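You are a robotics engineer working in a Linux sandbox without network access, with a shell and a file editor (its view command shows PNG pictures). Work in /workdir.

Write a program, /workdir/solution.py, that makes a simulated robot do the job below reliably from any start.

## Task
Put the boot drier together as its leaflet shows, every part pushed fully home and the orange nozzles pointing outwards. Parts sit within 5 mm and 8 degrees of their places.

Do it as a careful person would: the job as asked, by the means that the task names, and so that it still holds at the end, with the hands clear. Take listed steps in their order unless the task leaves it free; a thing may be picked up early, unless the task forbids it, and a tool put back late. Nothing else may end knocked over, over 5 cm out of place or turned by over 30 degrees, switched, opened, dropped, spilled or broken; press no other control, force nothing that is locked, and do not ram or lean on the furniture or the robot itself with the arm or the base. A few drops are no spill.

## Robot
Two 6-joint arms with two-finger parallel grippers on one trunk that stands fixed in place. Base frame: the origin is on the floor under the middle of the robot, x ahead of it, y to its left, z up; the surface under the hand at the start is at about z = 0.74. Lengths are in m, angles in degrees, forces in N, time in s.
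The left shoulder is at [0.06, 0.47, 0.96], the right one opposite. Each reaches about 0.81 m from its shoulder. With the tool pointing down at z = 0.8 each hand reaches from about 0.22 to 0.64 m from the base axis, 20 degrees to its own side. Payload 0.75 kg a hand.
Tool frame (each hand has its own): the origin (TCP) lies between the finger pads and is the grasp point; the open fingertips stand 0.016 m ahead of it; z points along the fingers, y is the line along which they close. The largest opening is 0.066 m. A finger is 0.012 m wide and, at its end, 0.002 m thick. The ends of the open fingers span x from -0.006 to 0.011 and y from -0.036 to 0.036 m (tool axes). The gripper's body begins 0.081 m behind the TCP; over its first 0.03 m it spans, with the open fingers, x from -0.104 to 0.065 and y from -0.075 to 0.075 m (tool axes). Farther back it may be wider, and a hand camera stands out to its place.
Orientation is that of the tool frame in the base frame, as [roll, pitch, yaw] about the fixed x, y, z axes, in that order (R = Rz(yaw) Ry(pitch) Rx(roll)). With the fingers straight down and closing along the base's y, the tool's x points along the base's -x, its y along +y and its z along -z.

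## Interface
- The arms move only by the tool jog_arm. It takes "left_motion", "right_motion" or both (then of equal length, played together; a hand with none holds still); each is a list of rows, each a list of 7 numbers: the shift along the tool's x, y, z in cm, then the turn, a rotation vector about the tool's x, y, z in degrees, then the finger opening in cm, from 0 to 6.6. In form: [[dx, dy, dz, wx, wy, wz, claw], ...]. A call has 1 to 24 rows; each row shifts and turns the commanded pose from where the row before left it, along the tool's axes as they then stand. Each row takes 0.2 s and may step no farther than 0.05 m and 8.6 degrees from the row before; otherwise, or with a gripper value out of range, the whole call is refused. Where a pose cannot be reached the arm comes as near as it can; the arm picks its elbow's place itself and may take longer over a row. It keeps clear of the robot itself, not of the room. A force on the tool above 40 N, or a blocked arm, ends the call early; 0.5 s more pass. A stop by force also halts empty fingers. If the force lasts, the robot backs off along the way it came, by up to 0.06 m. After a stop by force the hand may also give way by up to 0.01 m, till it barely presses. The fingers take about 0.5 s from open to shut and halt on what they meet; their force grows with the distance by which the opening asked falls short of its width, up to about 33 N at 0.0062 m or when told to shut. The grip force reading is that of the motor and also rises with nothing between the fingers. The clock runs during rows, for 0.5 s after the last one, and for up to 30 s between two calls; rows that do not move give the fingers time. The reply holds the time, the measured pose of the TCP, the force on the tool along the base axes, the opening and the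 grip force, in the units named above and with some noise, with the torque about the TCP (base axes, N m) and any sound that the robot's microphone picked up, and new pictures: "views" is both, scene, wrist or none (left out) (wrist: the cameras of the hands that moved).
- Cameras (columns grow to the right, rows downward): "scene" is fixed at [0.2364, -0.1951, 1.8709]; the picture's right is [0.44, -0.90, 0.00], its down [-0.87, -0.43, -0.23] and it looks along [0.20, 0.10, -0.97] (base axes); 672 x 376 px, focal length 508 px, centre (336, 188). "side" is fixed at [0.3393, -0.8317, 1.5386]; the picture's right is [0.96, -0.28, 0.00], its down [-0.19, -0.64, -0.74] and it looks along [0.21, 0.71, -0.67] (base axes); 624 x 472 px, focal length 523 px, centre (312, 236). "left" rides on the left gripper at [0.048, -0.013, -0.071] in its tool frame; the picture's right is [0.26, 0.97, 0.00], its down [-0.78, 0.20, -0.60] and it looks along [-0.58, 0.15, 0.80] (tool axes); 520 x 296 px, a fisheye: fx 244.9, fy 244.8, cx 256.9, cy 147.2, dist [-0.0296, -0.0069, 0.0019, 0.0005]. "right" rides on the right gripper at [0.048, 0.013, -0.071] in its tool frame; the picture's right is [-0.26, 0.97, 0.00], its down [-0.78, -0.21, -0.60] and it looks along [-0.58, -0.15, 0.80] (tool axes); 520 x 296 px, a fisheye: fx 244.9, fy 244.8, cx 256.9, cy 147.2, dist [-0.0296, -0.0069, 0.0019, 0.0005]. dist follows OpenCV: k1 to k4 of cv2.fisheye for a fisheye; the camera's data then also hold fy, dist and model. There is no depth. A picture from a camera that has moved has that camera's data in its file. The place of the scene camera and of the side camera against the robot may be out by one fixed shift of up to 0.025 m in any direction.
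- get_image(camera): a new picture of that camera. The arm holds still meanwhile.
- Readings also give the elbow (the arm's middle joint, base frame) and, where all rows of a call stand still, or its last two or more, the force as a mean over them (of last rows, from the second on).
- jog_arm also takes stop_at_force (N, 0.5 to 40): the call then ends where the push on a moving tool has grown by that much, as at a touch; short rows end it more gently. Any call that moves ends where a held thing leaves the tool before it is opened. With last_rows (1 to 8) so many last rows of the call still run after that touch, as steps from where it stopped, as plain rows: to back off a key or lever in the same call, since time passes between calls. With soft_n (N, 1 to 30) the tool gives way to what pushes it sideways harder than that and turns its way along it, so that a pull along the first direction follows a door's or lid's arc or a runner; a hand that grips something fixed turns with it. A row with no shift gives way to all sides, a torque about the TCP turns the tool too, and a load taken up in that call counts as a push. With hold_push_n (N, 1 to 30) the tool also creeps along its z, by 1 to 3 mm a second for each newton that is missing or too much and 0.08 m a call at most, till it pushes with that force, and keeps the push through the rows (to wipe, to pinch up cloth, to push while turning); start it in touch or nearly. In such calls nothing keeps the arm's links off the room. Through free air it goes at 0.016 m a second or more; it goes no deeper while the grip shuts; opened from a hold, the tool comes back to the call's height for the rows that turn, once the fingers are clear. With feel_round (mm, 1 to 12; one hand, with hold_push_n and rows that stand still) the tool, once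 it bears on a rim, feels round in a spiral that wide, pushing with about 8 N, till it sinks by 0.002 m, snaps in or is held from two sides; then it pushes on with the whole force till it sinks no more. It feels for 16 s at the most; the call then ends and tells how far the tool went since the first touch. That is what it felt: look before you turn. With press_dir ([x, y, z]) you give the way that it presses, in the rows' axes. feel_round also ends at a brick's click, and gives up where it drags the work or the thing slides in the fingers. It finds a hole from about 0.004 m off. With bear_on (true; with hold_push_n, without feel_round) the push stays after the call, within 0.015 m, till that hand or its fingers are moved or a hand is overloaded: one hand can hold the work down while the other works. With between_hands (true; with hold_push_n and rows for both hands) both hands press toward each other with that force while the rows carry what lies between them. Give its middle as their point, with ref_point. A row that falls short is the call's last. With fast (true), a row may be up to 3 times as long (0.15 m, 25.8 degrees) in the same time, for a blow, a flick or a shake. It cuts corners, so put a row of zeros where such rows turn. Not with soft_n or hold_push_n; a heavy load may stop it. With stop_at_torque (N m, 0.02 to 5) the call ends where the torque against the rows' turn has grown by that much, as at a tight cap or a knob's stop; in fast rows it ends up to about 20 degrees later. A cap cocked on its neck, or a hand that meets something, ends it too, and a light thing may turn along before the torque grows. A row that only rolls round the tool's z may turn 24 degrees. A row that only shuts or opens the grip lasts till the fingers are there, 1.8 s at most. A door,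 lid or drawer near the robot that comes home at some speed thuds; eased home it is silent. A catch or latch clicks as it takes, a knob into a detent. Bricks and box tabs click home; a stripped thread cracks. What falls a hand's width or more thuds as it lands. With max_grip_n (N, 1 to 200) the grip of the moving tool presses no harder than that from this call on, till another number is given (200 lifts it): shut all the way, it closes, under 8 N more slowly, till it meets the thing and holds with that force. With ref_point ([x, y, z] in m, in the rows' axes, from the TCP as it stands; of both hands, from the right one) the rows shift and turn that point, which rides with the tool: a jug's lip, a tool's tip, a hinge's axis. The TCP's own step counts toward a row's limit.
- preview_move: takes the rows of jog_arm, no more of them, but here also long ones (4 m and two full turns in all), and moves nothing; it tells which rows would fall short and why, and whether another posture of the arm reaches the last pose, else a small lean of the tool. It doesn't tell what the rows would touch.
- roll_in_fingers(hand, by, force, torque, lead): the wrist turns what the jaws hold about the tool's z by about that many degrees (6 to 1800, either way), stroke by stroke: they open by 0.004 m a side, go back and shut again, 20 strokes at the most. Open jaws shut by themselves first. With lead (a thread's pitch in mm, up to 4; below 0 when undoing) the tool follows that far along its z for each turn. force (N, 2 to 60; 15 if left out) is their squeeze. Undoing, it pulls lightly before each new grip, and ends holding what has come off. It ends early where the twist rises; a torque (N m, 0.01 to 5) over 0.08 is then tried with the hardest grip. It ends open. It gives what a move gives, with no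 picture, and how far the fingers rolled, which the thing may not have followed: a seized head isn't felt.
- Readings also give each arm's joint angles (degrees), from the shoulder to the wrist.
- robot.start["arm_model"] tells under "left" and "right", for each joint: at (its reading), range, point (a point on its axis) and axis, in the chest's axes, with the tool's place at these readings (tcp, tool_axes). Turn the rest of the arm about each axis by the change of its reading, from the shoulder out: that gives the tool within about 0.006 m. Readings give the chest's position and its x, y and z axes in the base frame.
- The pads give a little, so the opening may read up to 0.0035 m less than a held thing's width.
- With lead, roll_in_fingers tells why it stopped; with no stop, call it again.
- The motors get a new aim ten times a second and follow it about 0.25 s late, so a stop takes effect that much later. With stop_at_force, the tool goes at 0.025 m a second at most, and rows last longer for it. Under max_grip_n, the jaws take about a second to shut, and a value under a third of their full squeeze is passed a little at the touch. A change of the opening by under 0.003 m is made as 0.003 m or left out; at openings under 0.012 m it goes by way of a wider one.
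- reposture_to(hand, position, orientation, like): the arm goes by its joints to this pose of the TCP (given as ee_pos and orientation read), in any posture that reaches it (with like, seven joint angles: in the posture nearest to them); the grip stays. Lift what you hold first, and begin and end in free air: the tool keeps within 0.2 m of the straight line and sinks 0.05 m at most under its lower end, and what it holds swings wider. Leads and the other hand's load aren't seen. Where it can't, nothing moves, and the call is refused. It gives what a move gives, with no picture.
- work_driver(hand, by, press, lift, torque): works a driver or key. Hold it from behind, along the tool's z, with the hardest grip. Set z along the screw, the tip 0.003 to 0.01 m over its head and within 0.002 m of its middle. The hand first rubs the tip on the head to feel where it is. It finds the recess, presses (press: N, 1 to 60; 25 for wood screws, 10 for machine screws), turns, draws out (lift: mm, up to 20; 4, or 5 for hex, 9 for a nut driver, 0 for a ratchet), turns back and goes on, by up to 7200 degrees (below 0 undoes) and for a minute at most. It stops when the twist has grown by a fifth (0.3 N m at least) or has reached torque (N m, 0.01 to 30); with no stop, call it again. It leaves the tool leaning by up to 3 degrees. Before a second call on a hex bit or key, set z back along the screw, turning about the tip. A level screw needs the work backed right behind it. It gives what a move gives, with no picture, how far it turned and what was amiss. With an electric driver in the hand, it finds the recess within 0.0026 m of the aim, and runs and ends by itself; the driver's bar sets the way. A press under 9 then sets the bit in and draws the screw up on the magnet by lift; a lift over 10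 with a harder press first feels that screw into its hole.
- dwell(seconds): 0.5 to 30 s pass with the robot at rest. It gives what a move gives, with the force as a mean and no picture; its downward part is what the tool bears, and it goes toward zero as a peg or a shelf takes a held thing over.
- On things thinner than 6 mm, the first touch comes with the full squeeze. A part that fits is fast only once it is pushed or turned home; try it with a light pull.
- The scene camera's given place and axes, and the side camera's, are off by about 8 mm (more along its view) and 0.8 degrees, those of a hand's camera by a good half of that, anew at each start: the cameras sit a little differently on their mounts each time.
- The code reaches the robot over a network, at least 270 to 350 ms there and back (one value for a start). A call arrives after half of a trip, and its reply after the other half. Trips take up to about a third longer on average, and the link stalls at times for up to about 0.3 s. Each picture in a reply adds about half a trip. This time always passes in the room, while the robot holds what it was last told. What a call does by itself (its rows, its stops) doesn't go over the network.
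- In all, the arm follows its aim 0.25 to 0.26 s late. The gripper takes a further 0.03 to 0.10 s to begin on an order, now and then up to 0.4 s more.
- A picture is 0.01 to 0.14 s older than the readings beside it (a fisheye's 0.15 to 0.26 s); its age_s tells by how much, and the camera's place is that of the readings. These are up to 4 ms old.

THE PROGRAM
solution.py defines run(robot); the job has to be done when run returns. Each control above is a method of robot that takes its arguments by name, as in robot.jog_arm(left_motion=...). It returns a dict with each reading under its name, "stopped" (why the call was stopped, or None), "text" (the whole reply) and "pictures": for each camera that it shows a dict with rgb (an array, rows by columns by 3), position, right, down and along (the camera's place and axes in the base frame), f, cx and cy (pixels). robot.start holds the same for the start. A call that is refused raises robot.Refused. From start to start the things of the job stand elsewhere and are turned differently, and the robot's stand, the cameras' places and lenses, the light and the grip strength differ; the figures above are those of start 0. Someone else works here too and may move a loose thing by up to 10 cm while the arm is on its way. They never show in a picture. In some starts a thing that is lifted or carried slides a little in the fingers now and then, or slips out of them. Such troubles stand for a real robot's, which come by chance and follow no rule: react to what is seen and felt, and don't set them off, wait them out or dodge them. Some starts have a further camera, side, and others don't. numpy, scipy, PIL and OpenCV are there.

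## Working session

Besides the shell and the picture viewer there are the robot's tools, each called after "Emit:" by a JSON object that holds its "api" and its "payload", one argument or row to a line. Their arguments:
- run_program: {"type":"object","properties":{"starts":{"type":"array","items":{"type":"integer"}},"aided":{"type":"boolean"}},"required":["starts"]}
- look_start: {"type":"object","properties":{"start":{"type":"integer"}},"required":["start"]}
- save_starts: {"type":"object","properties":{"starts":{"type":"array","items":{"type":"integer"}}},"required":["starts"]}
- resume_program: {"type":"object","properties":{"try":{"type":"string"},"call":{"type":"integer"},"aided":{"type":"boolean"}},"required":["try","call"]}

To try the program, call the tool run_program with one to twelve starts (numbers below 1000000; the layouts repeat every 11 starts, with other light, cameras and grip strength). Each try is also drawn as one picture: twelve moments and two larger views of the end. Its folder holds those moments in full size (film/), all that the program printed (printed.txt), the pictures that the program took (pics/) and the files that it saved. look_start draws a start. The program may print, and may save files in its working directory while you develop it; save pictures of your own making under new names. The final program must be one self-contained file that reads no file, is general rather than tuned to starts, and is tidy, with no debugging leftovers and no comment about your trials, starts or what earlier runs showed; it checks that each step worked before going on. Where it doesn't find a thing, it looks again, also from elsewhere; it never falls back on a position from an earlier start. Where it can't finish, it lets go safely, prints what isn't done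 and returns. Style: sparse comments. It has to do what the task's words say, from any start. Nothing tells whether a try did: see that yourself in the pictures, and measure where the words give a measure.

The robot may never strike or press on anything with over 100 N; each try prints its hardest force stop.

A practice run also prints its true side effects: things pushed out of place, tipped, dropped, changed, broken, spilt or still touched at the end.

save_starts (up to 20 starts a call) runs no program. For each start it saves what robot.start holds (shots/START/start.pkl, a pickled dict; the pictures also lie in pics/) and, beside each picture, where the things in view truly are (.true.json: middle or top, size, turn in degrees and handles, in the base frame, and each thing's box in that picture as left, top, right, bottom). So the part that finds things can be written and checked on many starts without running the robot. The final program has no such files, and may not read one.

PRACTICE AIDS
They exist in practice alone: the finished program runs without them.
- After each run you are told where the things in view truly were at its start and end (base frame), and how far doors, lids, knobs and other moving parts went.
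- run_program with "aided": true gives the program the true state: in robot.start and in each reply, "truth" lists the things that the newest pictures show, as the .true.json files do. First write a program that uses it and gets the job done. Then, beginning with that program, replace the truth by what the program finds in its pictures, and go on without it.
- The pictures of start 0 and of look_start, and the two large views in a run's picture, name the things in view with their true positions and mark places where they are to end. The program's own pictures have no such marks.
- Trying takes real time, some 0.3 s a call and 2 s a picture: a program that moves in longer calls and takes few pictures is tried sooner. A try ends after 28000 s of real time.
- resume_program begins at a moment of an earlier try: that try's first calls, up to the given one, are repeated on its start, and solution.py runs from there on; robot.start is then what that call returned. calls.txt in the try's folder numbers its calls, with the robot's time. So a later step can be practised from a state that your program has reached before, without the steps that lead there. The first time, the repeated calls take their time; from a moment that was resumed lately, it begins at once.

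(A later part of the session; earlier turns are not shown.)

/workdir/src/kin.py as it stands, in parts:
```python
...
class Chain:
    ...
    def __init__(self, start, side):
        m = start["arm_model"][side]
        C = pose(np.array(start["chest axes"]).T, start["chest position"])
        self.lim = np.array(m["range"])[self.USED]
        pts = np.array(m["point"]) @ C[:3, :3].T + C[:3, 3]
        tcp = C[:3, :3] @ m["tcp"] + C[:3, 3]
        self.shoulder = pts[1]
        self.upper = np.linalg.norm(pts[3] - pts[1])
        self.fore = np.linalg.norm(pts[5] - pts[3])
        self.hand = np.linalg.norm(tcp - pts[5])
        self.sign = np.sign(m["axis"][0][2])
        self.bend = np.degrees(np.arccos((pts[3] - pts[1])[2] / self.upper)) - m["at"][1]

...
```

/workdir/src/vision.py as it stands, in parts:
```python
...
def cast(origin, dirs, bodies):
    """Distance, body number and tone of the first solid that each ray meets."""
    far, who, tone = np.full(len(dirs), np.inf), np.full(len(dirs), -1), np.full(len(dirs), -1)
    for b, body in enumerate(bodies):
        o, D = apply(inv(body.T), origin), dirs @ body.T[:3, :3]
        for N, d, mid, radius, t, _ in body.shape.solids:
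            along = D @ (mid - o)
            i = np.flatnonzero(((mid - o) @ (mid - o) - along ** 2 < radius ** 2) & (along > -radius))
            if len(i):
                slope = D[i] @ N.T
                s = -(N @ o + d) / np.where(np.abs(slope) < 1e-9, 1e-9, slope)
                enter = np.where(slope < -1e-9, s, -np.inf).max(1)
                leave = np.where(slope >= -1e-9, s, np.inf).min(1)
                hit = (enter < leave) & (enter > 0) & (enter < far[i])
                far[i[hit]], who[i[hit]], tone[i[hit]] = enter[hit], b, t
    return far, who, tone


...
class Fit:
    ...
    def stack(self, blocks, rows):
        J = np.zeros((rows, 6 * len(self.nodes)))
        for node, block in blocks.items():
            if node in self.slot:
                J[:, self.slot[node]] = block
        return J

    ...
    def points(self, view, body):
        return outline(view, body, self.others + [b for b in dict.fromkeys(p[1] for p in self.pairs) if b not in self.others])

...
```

View /workdir/tmp/a.png

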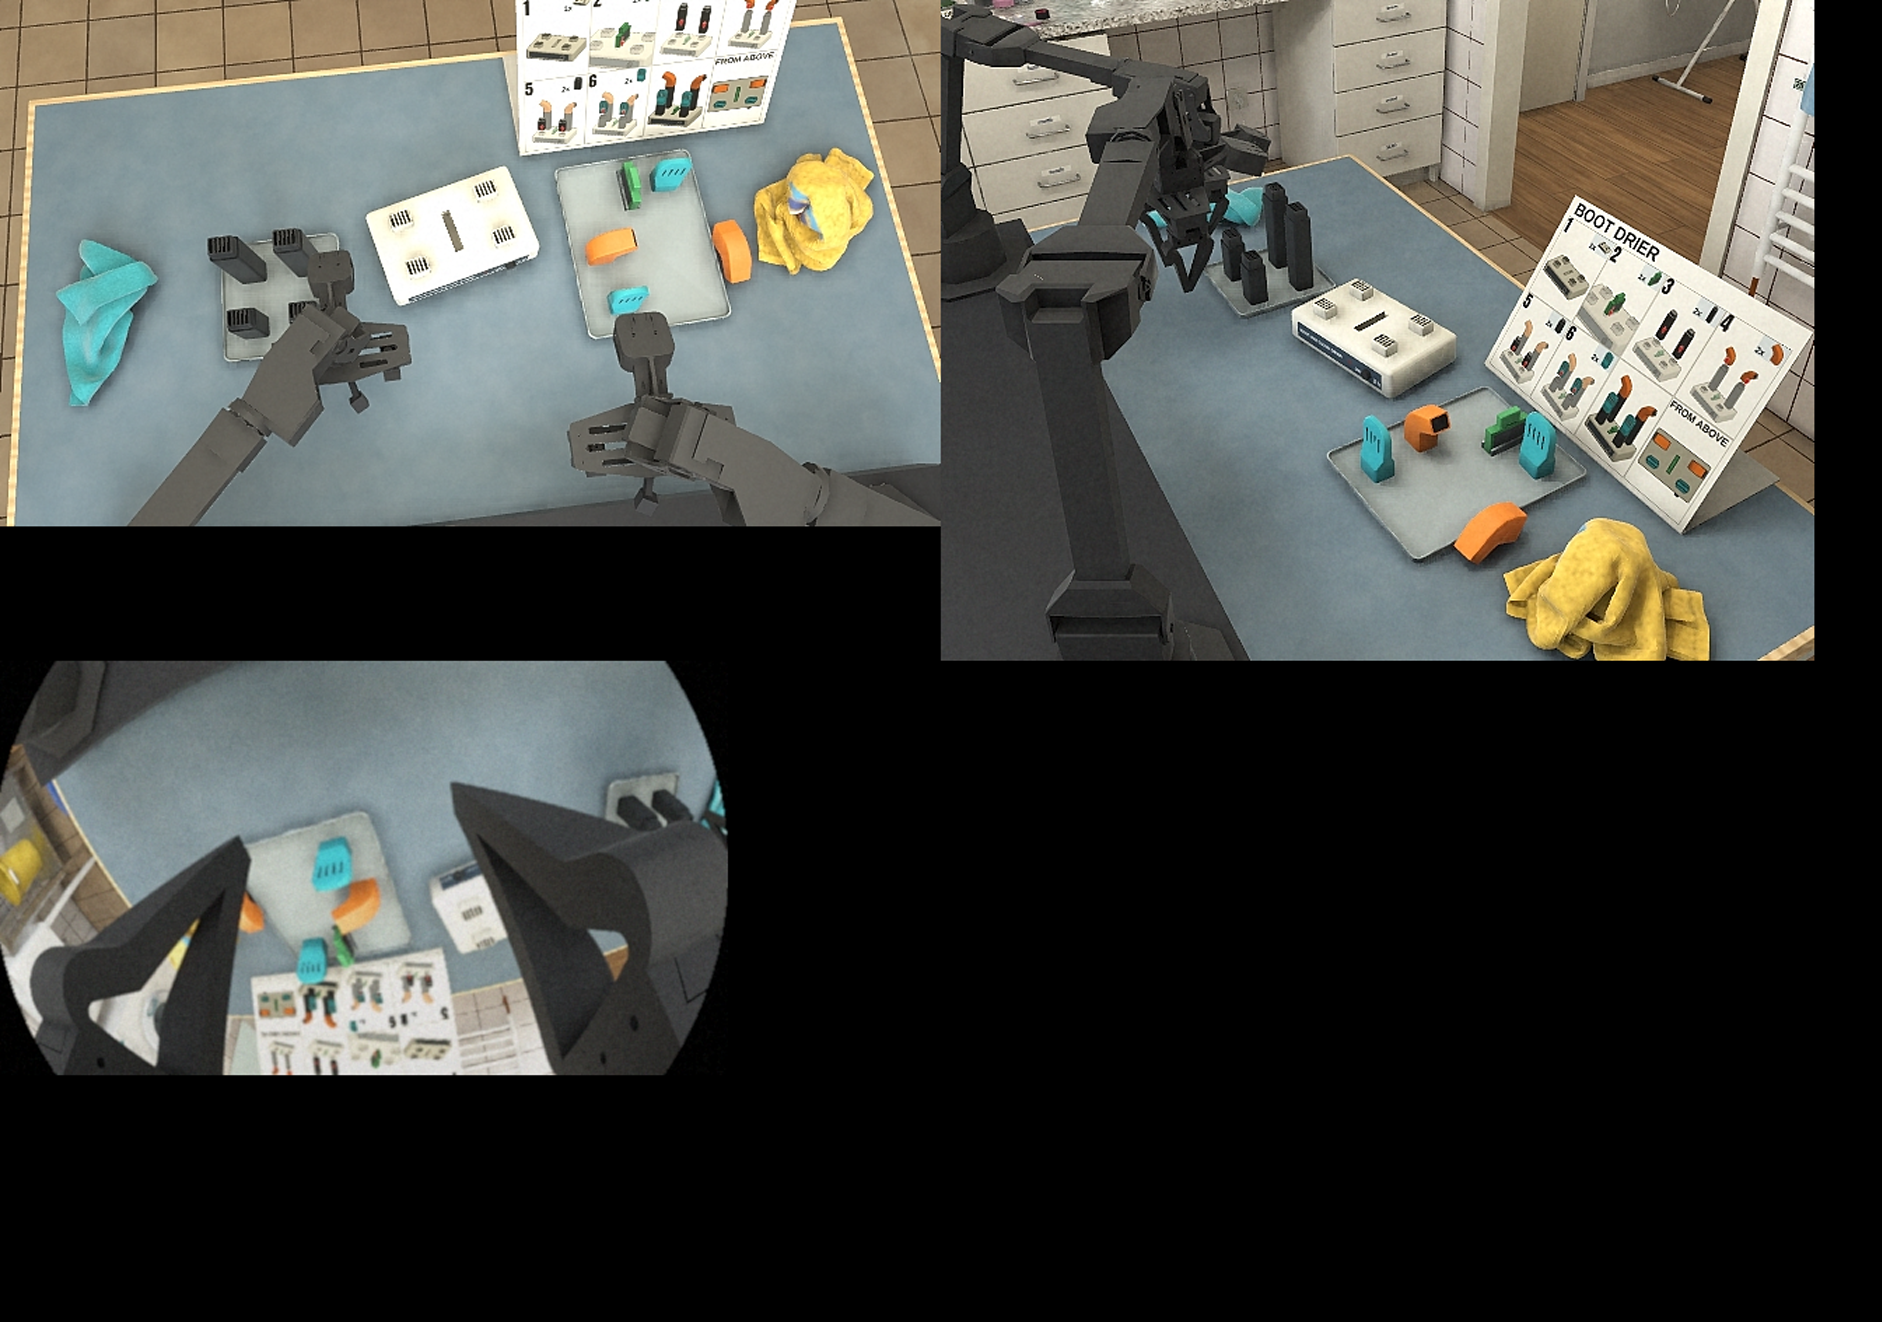

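```bash
cd /workdir && mkdir -p old && cp src/*.py old/ && mkdir -p lib && cat > lib/a_geometry.py <<'E'
import cv2
import numpy as np
from scipy.spatial import ConvexHull, cKDTree
from scipy.spatial.transform import Rotation

# ---------------------------------------------------------------- geometry

X, Y, Z = np.eye(3)


def unit(v):
    return v / np.maximum(np.linalg.norm(v, axis=-1, keepdims=True), 1e-12)


def skew(v):
    return np.array([[0, -v[2], v[1]], [v[2], 0, -v[0]], [-v[1], v[0], 0]])


def shift(p):
    T = np.zeros(np.shape(p)[:-1] + (4, 4)) + np.eye(4)
    T[..., :3, 3] = p
    return T


def turn(axis, degrees):
    K, a = np.zeros((4, 4)), np.radians(degrees)[..., None, None]
    K[:3, :3] = skew(axis)
    return np.eye(4) + np.sin(a) * K + (1 - np.cos(a)) * (K @ K)


def pose(R, p=(0, 0, 0)):
    T = shift(p)
    T[:3, :3] = R
    return T


def small(d):
    return pose(cv2.Rodrigues(np.array(d[3:], float))[0], d[:3])


def gap(A, B):
    """The shift and the rotation vector that lead from pose A to pose B, along A's axes."""
    D = inv(A) @ B
    return np.r_[D[:3, 3], Rotation.from_matrix(D[:3, :3]).as_rotvec()]


def inv(T):
    return np.linalg.inv(T)


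def apply(T, P):
    return P @ T[:3, :3].T + T[:3, 3] if T.ndim == 2 else P @ T[:, :3, :3].swapaxes(1, 2) + T[:, None, :3, 3]


def adjoint(T):
    A = np.zeros((6, 6))
    A[:3, :3] = A[3:, 3:] = T[:3, :3]
    A[:3, 3:] = skew(T[:3, 3]) @ T[:3, :3]
    return A


def heading(v):
    return np.degrees(np.arctan2(v[..., 1], v[..., 0]))


def lean(T):
    return np.degrees(np.arccos(np.clip(T[..., 2, 2], -1, 1)))


def spread(mm, degrees):
    return np.diag(np.r_[np.ones(3) * mm / 1000, np.radians(np.ones(3) * degrees)] ** 2)


def world_spread(T, mm, degrees):
    """A spread that is given along the world's axes, along those of T."""
    A = adjoint(pose(T[:3, :3].T))
    return A @ spread(mm, degrees) @ A.T


def between(A, B, step):
    d = gap(A, B)
    n = int(np.ceil(max(np.linalg.norm(d[:3]) / step, np.linalg.norm(d[3:]) * 0.3 / step, 1)))
    return np.array([A @ small(d * k / n) for k in range(1, n + 1)])


class Chain:
    """Kinematics of an arm with a spherical wrist, from its shoulder."""
    USED = [0, 1, 3, 4, 5, 6]

    def __init__(self, start, side):
        model = start["arm_model"][side]
        chest = pose(np.array(start["chest axes"]).T, start["chest position"])
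        at = apply(chest, np.array([*model["point"], model["tcp"]]))
        self.shoulder, self.limits = at[1], np.array(model["range"])[self.USED]
        self.upper, self.fore, self.hand = (np.linalg.norm(at[a] - at[b]) for a, b in ((1, 3), (3, 5), (5, 7)))
        self.axis = Z * np.sign(model["axis"][0][2])
        self.bend = np.degrees(np.arccos((at[3] - at[1])[2] / self.upper)) - model["at"][1]

    def links(self, q):
        """Poses of the upper arm, the forearm, the wrist and the tool."""
        q = np.moveaxis(q, -1, 0)
        upper = turn(self.axis, q[0]) @ turn(Y, q[1] + self.bend)
        fore = upper @ shift(Z * self.upper) @ turn(Y, q[2] - self.bend)
        wrist = fore @ shift(Z * self.fore) @ turn(self.axis, q[3]) @ turn(Y, q[4])
        return upper, fore, wrist, wrist @ turn(self.axis, q[5]) @ shift(Z * self.hand)

    def tool(self, q):
        return self.links(q)[3]

    def rates(self, q):
        """The tool's motion along its own axes for a degree of each joint."""
        D = inv(self.tool(q)) @ self.tool(q + np.eye(6) * 1e-3)
        return np.vstack([D[:, :3, 3].T, D[:, 2, 1], D[:, 0, 2], D[:, 1, 0]]) / 1e-3

    def solve(self, T):
        """Joint angles for tool poses, and the reach that is left."""
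        w = T[..., :3, 3] - T[..., :3, 2] * self.hand
        d, a, b = np.linalg.norm(w, axis=-1), self.upper, self.fore
        acos = lambda c: np.degrees(np.arccos(np.clip(c, -1, 1)))
        lift = acos(w[..., 2] / d) - acos((d * d + a * a - b * b) / (2 * a * d)) - self.bend
        elbow = acos((d * d - a * a - b * b) / (2 * a * b)) + self.bend
        M, s = turn(Y, -lift - elbow) @ turn(Z, -heading(w)) @ T, self.axis[2]
        roll = heading(M[..., 2, :2] * [-1, 1])
        return np.stack([s * heading(w), lift, elbow, s * heading(M[..., :2, 2]), acos(M[..., 2, 2]), s * roll], -1), a + b - d
E
cat > lib/b_shapes.py <<'E'
from a_geometry import *

# ---------------------------------------------------------------- shapes, built in mm

DARK, LIGHT, ORANGE, TEAL, GREEN = range(5)
BASE_TOP, SPIGOT, LONG, SHORT = 55.0, 19.5, 158.0, 88.0


def ring(a, b, r, z, x=0.0, y=0.0):
    """Corners of a rounded rectangle, a by b."""
    t = np.radians(np.add.outer([0, 90, 180, 270], [0, 30, 60, 90] if r > 0 else [45]))
    c = np.array([[1, 1], [-1, 1], [-1, -1], [1, -1]])[:, None] * [a / 2 - r, b / 2 - r]
    p = (c + r * np.stack([np.cos(t), np.sin(t)], -1)).reshape(-1, 2) + [x, y]
    return np.c_[p, np.full(len(p), z)]


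def upright(width, low, high, x, y):
    return np.array([[x + s * width / 2, y, z] for s, z in ((-1, low), (1, low), (1, high), (-1, high))])


class Shape:
    """Convex solids, with points along their edges and along the borders of their marks."""

    def __init__(self, tone, step=3.0):
        self.tone, self.step, self.solids, self.boxes, self.rows, self.V = tone, step, [], [], [], np.zeros((0, 3))

    def edge(self, a, b, n1, n2, out, tone):
        length = np.linalg.norm(b - a)
        n = max(1, int(round(length / self.step)))
        for t in (np.arange(n) + 0.5) / n:
            self.rows.append([*(a + (b - a) * t) / 1000, *unit(b - a), *n1, *n2, *out, tone, length / n / 1000])

    def solid(self, *rings, edges=True):
        V = np.vstack(rings).astype(float)
        hull = ConvexHull(V)
        planes = hull.equations[np.unique(hull.equations.round(4), axis=0, return_index=True)[1]]
        self.solids.append((planes[:, :3], planes[:, 3] / 1000))
        self.boxes.append(np.array([V.max(0) + V.min(0), V.max(0) - V.min(0)]) / 2000)
        self.V = np.vstack([self.V, V / 1000])
        for i, (corners, neighbours) in enumerate(zip(hull.simplices, hull.neighbors)):
            for k, j in enumerate(neighbours):
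                n1, n2 = hull.equations[i, :3], hull.equations[j, :3]
                if edges and j > i and n1 @ n2 < 0.99999:
                    self.edge(V[corners[k - 1]], V[corners[k - 2]], n1, n2, n1 + n2, self.tone)
        return self

    def mark(self, V, normal, tone=DARK, sides=None, inward=False):
        for k in range(len(V)) if sides is None else sides:
            a, b = V[k], V[(k + 1) % len(V)]
            out = unit(np.cross(b - a, normal))
            self.edge(a, b, normal, normal, out * np.sign(out @ (a - V.mean(0))) * (-1 if inward else 1), tone)
        return self

    def spigot(self, x, y, z):
        top = z + SPIGOT
        self.solid(ring(34.5, 26.5, 3, z, x, y), ring(34.5, 26.5, 3, top - 2, x, y), ring(30.5, 22.5, 2, top, x, y))
        for at, width in ((-12.4, 4.2), (-6, 3.5), (0, 3.5), (6, 3.5), (12.4, 4.2)):
            self.mark(ring(width, 21, 0, top - 1.4, x + at, y), Z)
        return self

    def done(self):
        A = np.array(self.rows).reshape(-1, 17)
        self.P, self.D, self.N1, self.N2, self.out = (A[:, i:i + 3] for i in range(0, 15, 3))
        self.tones, self.length = A[:, 15].astype(int), A[:, 16]
        self.flat = np.all(self.N1 == self.N2, axis=1)
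        self.middle = np.average([b[0] for b in self.boxes], 0, [b[1].prod() for b in self.boxes])
        return self


def base_shape():
    S = Shape(LIGHT, 4.0).solid(ring(240, 150, 8, 3), ring(240, 150, 8, BASE_TOP - 4), ring(232, 142, 6, BASE_TOP),
                                ring(234, 144, 6, 0))
    for x in (-70, 70):
        S.spigot(x, -40, BASE_TOP).spigot(x, 40, BASE_TOP)
    return S.mark(ring(14.5, 70.4, 0, BASE_TOP), Z).mark(upright(201, 12, 41.5, 0, -75), -Y).done()


def pipe_shape(height):
    return Shape(DARK).solid(ring(42, 34, 5, 0), ring(42, 34, 5, height - SPIGOT)).spigot(0, 0, height - SPIGOT).done()


def paddle_shape():
    R = [ring(*r) for r in ((42, 34, 5, 0), (42, 34, 5, 23), (53.5, 16, 5, 41), (54.2, 15.5, 5, 71),
                            (45.5, 13.5, 5, 82), (23, 8.5, 3, 88))]
    S = Shape(TEAL).solid(*R[:2]).solid(*R[1:3]).solid(*R[2:])
    for side in (-1, 1):
        for x in (-15, -5, 5, 15):
            S.mark(upright(2.6, 46, 70, x, side * 8), side * Y, sides=(1, 3))
    return S.done()


def nozzle_shape():
    def section(outer, inner, width, r=4.5, rim=0.0):
        a, b = np.array([outer[0], 0, outer[1]]), np.array([inner[0], 0, inner[1]])
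        p = ring(np.linalg.norm(b - a) - 2 * rim, width - 2 * rim, r, 0)
        return (a + b) / 2 + p[:, :1] * unit(b - a) + p[:, 1:2] * Y

    mouth = ((38.5, 77.5), (49, 54), 31.5)
    R = [ring(42, 34, 4.5, 0), ring(42, 34, 4.5, 23), section((-17, 43), (20.5, 30), 34), section((-5, 58), (24, 39.5), 36),
         section((12.5, 69), (30, 44), 35), section(*mouth)]
    S = Shape(ORANGE)
    for a, b in zip(R, R[1:]):
        S.solid(a, b)
    return S.mark(section(*mouth, 0, 2.5), unit(np.array([23.5, 0, 10.5]))).done()


def filter_shape():
    S = Shape(GREEN, 2.5).solid(ring(14, 69.5, 1, 0), ring(14, 69.5, 1, 40))
    S.solid(ring(11.5, 35.5, 1, 40), ring(11.5, 35.5, 1, 60))
    for side in (-1, 1):
        S.mark(upright(58, 6, 35.5, 0, side * 7)[:, [1, 0, 2]], side * X, GREEN, inward=True)
    return S.done()


def tray_shape(a, b, height):
    return Shape(LIGHT, 6.0).solid(ring(a, b, 12, 0), ring(a, b, 12, height)).done()


def fingers_shape(width):
    S = Shape(DARK, 2.0)
    for side in (-1, 1):
        place = lambda points: (np.array(points) + Y * width * 500) * [1, side, 1]
        S.solid(place([(x, y, 16) for x in (-3.1, 6.9) for y in (0, 2.25)]),
                place([(18.6, 24.7, -40), (18.6, 26, -40), (-27.7, 6.8, -56), (-27.7, 33.5, -56), (18.6, 8, -56), (18.6, 26, -56)]))
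        S.solid(place([(17.4 + 9 * np.cos(a), y, -49.8 + 9 * np.sin(a)) for a in np.arange(18) * np.pi / 9 for y in (8, 26)]))
        S.solid(place([(x, y, z) for x in (-16, 18) for y in (7, 27) for z in (-57, -85)]), edges=False)
    return S.done()


def block_shape(*boxes):
    """Boxes (x from, x to, y from, y to, z from, z to) that hide things or stand in the way."""
    S = Shape(DARK)
    for b in boxes:
        S.solid([(x, y, z) for x in b[:2] for y in b[2:4] for z in b[4:]], edges=False)
    return S.done()


class Solid:
    def __init__(self, T, shape):
        self.T, self.shape = T, shape


def cast(origin, rays, bodies):
    """Distance, body number and tone of the first solid that each ray meets."""
    far, who = np.full(len(rays), np.inf), np.full(len(rays), -1)
    for k, body in enumerate(bodies):
        o, D = (origin - body.T[:3, 3]) @ body.T[:3, :3], rays @ body.T[:3, :3]
        for (N, d), (middle, half) in zip(body.shape.solids, body.shape.boxes):
            along = D @ (middle - o)
            i = np.flatnonzero((middle - o) @ (middle - o) - np.maximum(along, 0) ** 2 < half @ half)
            if len(i):
                slope = D[i] @ N.T
                s = -(N @ o + d) / np.where(np.abs(slope) < 1e-9, 1e-9, slope)
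                enter = np.where(slope < -1e-9, s, -np.inf).max(1)
                leave = np.where(slope >= -1e-9, s, np.inf).min(1)
                hit = (enter < leave) & (enter > 0) & (enter < far[i])
                far[i[hit]], who[i[hit]] = enter[hit], k
    return far, who, np.array([b.shape.tone for b in bodies] + [-1])[who]


def distance(points, bodies):
    """How far points are from the nearest box of these bodies."""
    far = np.full(points.shape[:-1], 1.0)
    for body in bodies:
        P = (points - body.T[:3, 3]) @ body.T[:3, :3]
        for middle, half in body.shape.boxes:
            d = np.abs(P - middle) - half
            far = np.minimum(far, np.linalg.norm(np.maximum(d, 0), axis=-1) + np.minimum(d.max(-1), 0))
    return far
E
cat > tmp/t10.py <<'E'
import sys,pickle; sys.path[:0]=['/workdir/lib','/workdir']
from b_shapes import *
np.set_printoptions(suppress=True,linewidth=200,precision=4)
for k in (0,1,2):
    s=pickle.load(open(f'shots/{k}/start.pkl','rb'))
    for h in ('left','right'):
        c=Chain(s,h); T=pose(Rotation.from_euler('xyz',s[h+'_orientation'],degrees=True).as_matrix(),s[h+'_ee_pos'])
        q,left=c.solve(shift(-c.shoulder)@T)
        p=s['pictures'][h]; C=pose(np.array([p['right'],p['down'],p['along']]).T,p['position'])
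        M=inv(T)@C
        print(h,q-np.array(s[h+'_joint angles'])[Chain.USED],gap(T,shift(c.shoulder)@c.tool(q)).round(6),c.upper,c.fore,c.hand,c.bend,c.shoulder,M[:3,3],M[:3,2])
print(c.rates(q)); print(c.limits)
import time; t=time.time(); [f() for f in (base_shape,paddle_shape,nozzle_shape,filter_shape)]; print(time.time()-t); t=time.time(); fingers_shape(0.066); print(time.time()-t)
E
OMP_NUM_THREADS=1 python tmp/t10.py
```

```text
left [-0.0344 -0.0116 -0.0186  0.0131 -0.0021 -0.0291] [ 0.  0.  0. -0.  0.  0.] 0.30582704330476007 0.2999980559356064 0.19974816645158372 11.221725646154887 [0.06   0.4699 0.96  ] [ 0.0481 -0.0132 -0.0709] [-0.578   0.1529  0.8015]
right [ 0.0505  0.054   0.0167 -0.0342 -0.1122  0.0358] [ 0. -0.  0. -0. -0. -0.] 0.30583781818347316 0.2999676375648933 0.19974568831574313 11.227974914073801 [ 0.0598 -0.4701  0.96  ] [ 0.0465  0.012  -0.0713] [-0.5762 -0.1537  0.8027]
left [ 0.0259  0.0109 -0.0083  0.0182  0.0014  0.0224] [ 0. -0.  0. -0.  0. -0.] 0.3058568459640457 0.30003208749361193 0.19974078201672185 11.22225652659281 [0.0602 0.4699 0.96  ] [ 0.048  -0.0129 -0.0708] [-0.5766  0.1542  0.8022]
right [ 0.0318  0.0038  0.0049  0.0729 -0.009   0.049 ] [ 0. -0. -0.  0. -0.  0.] 0.30588643359799395 0.29993869918975513 0.19966824985733198 11.230929878144877 [ 0.06   -0.4701  0.96  ] [ 0.0467  0.0122 -0.0709] [-0.5767 -0.1509  0.8029]
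left [-0.0697  0.0252  0.0691  0.0378 -0.0407  0.0391] [ 0. -0. -0.  0.  0.  0.] 0.30582316817294275 0.29999018917246617 0.19977482324155763 11.230553873104931 [0.0601 0.47   0.96  ] [ 0.0477 -0.0132 -0.0708] [-0.5783  0.1513  0.8016]
right [ 0.003  -0.001   0.0628 -0.1126 -0.0628  0.0867] [ 0. -0. -0. -0. -0.  0.] 0.30584940907156904 0.2999884724118739 0.19965254819520636 11.22579758978911 [ 0.0599 -0.47    0.96  ] [ 0.0467  0.0121 -0.071 ] [-0.5776 -0.153   0.8019]
[[ 0.0063 -0.001   0.0018  0.0028  0.0021  0.    ]
 [ 0.0048  0.0013 -0.0024  0.0021 -0.0028  0.    ]
 [-0.      0.0079  0.0052 -0.     -0.      0.    ]
 [ 0.0002  0.0139  0.0139 -0.0106  0.0139  0.    ]
 [-0.0003  0.0106  0.0106  0.0138  0.0106  0.    ]
 [-0.0174 -0.     -0.     -0.0017  0.      0.0175]]
[[-175.  175.]
 [-104.   70.]
 [   2.  178.]
 [-175.  175.]
 [-105.  126.]
 [-175.  175.]]
0.08399534225463867
0.016072988510131836
```

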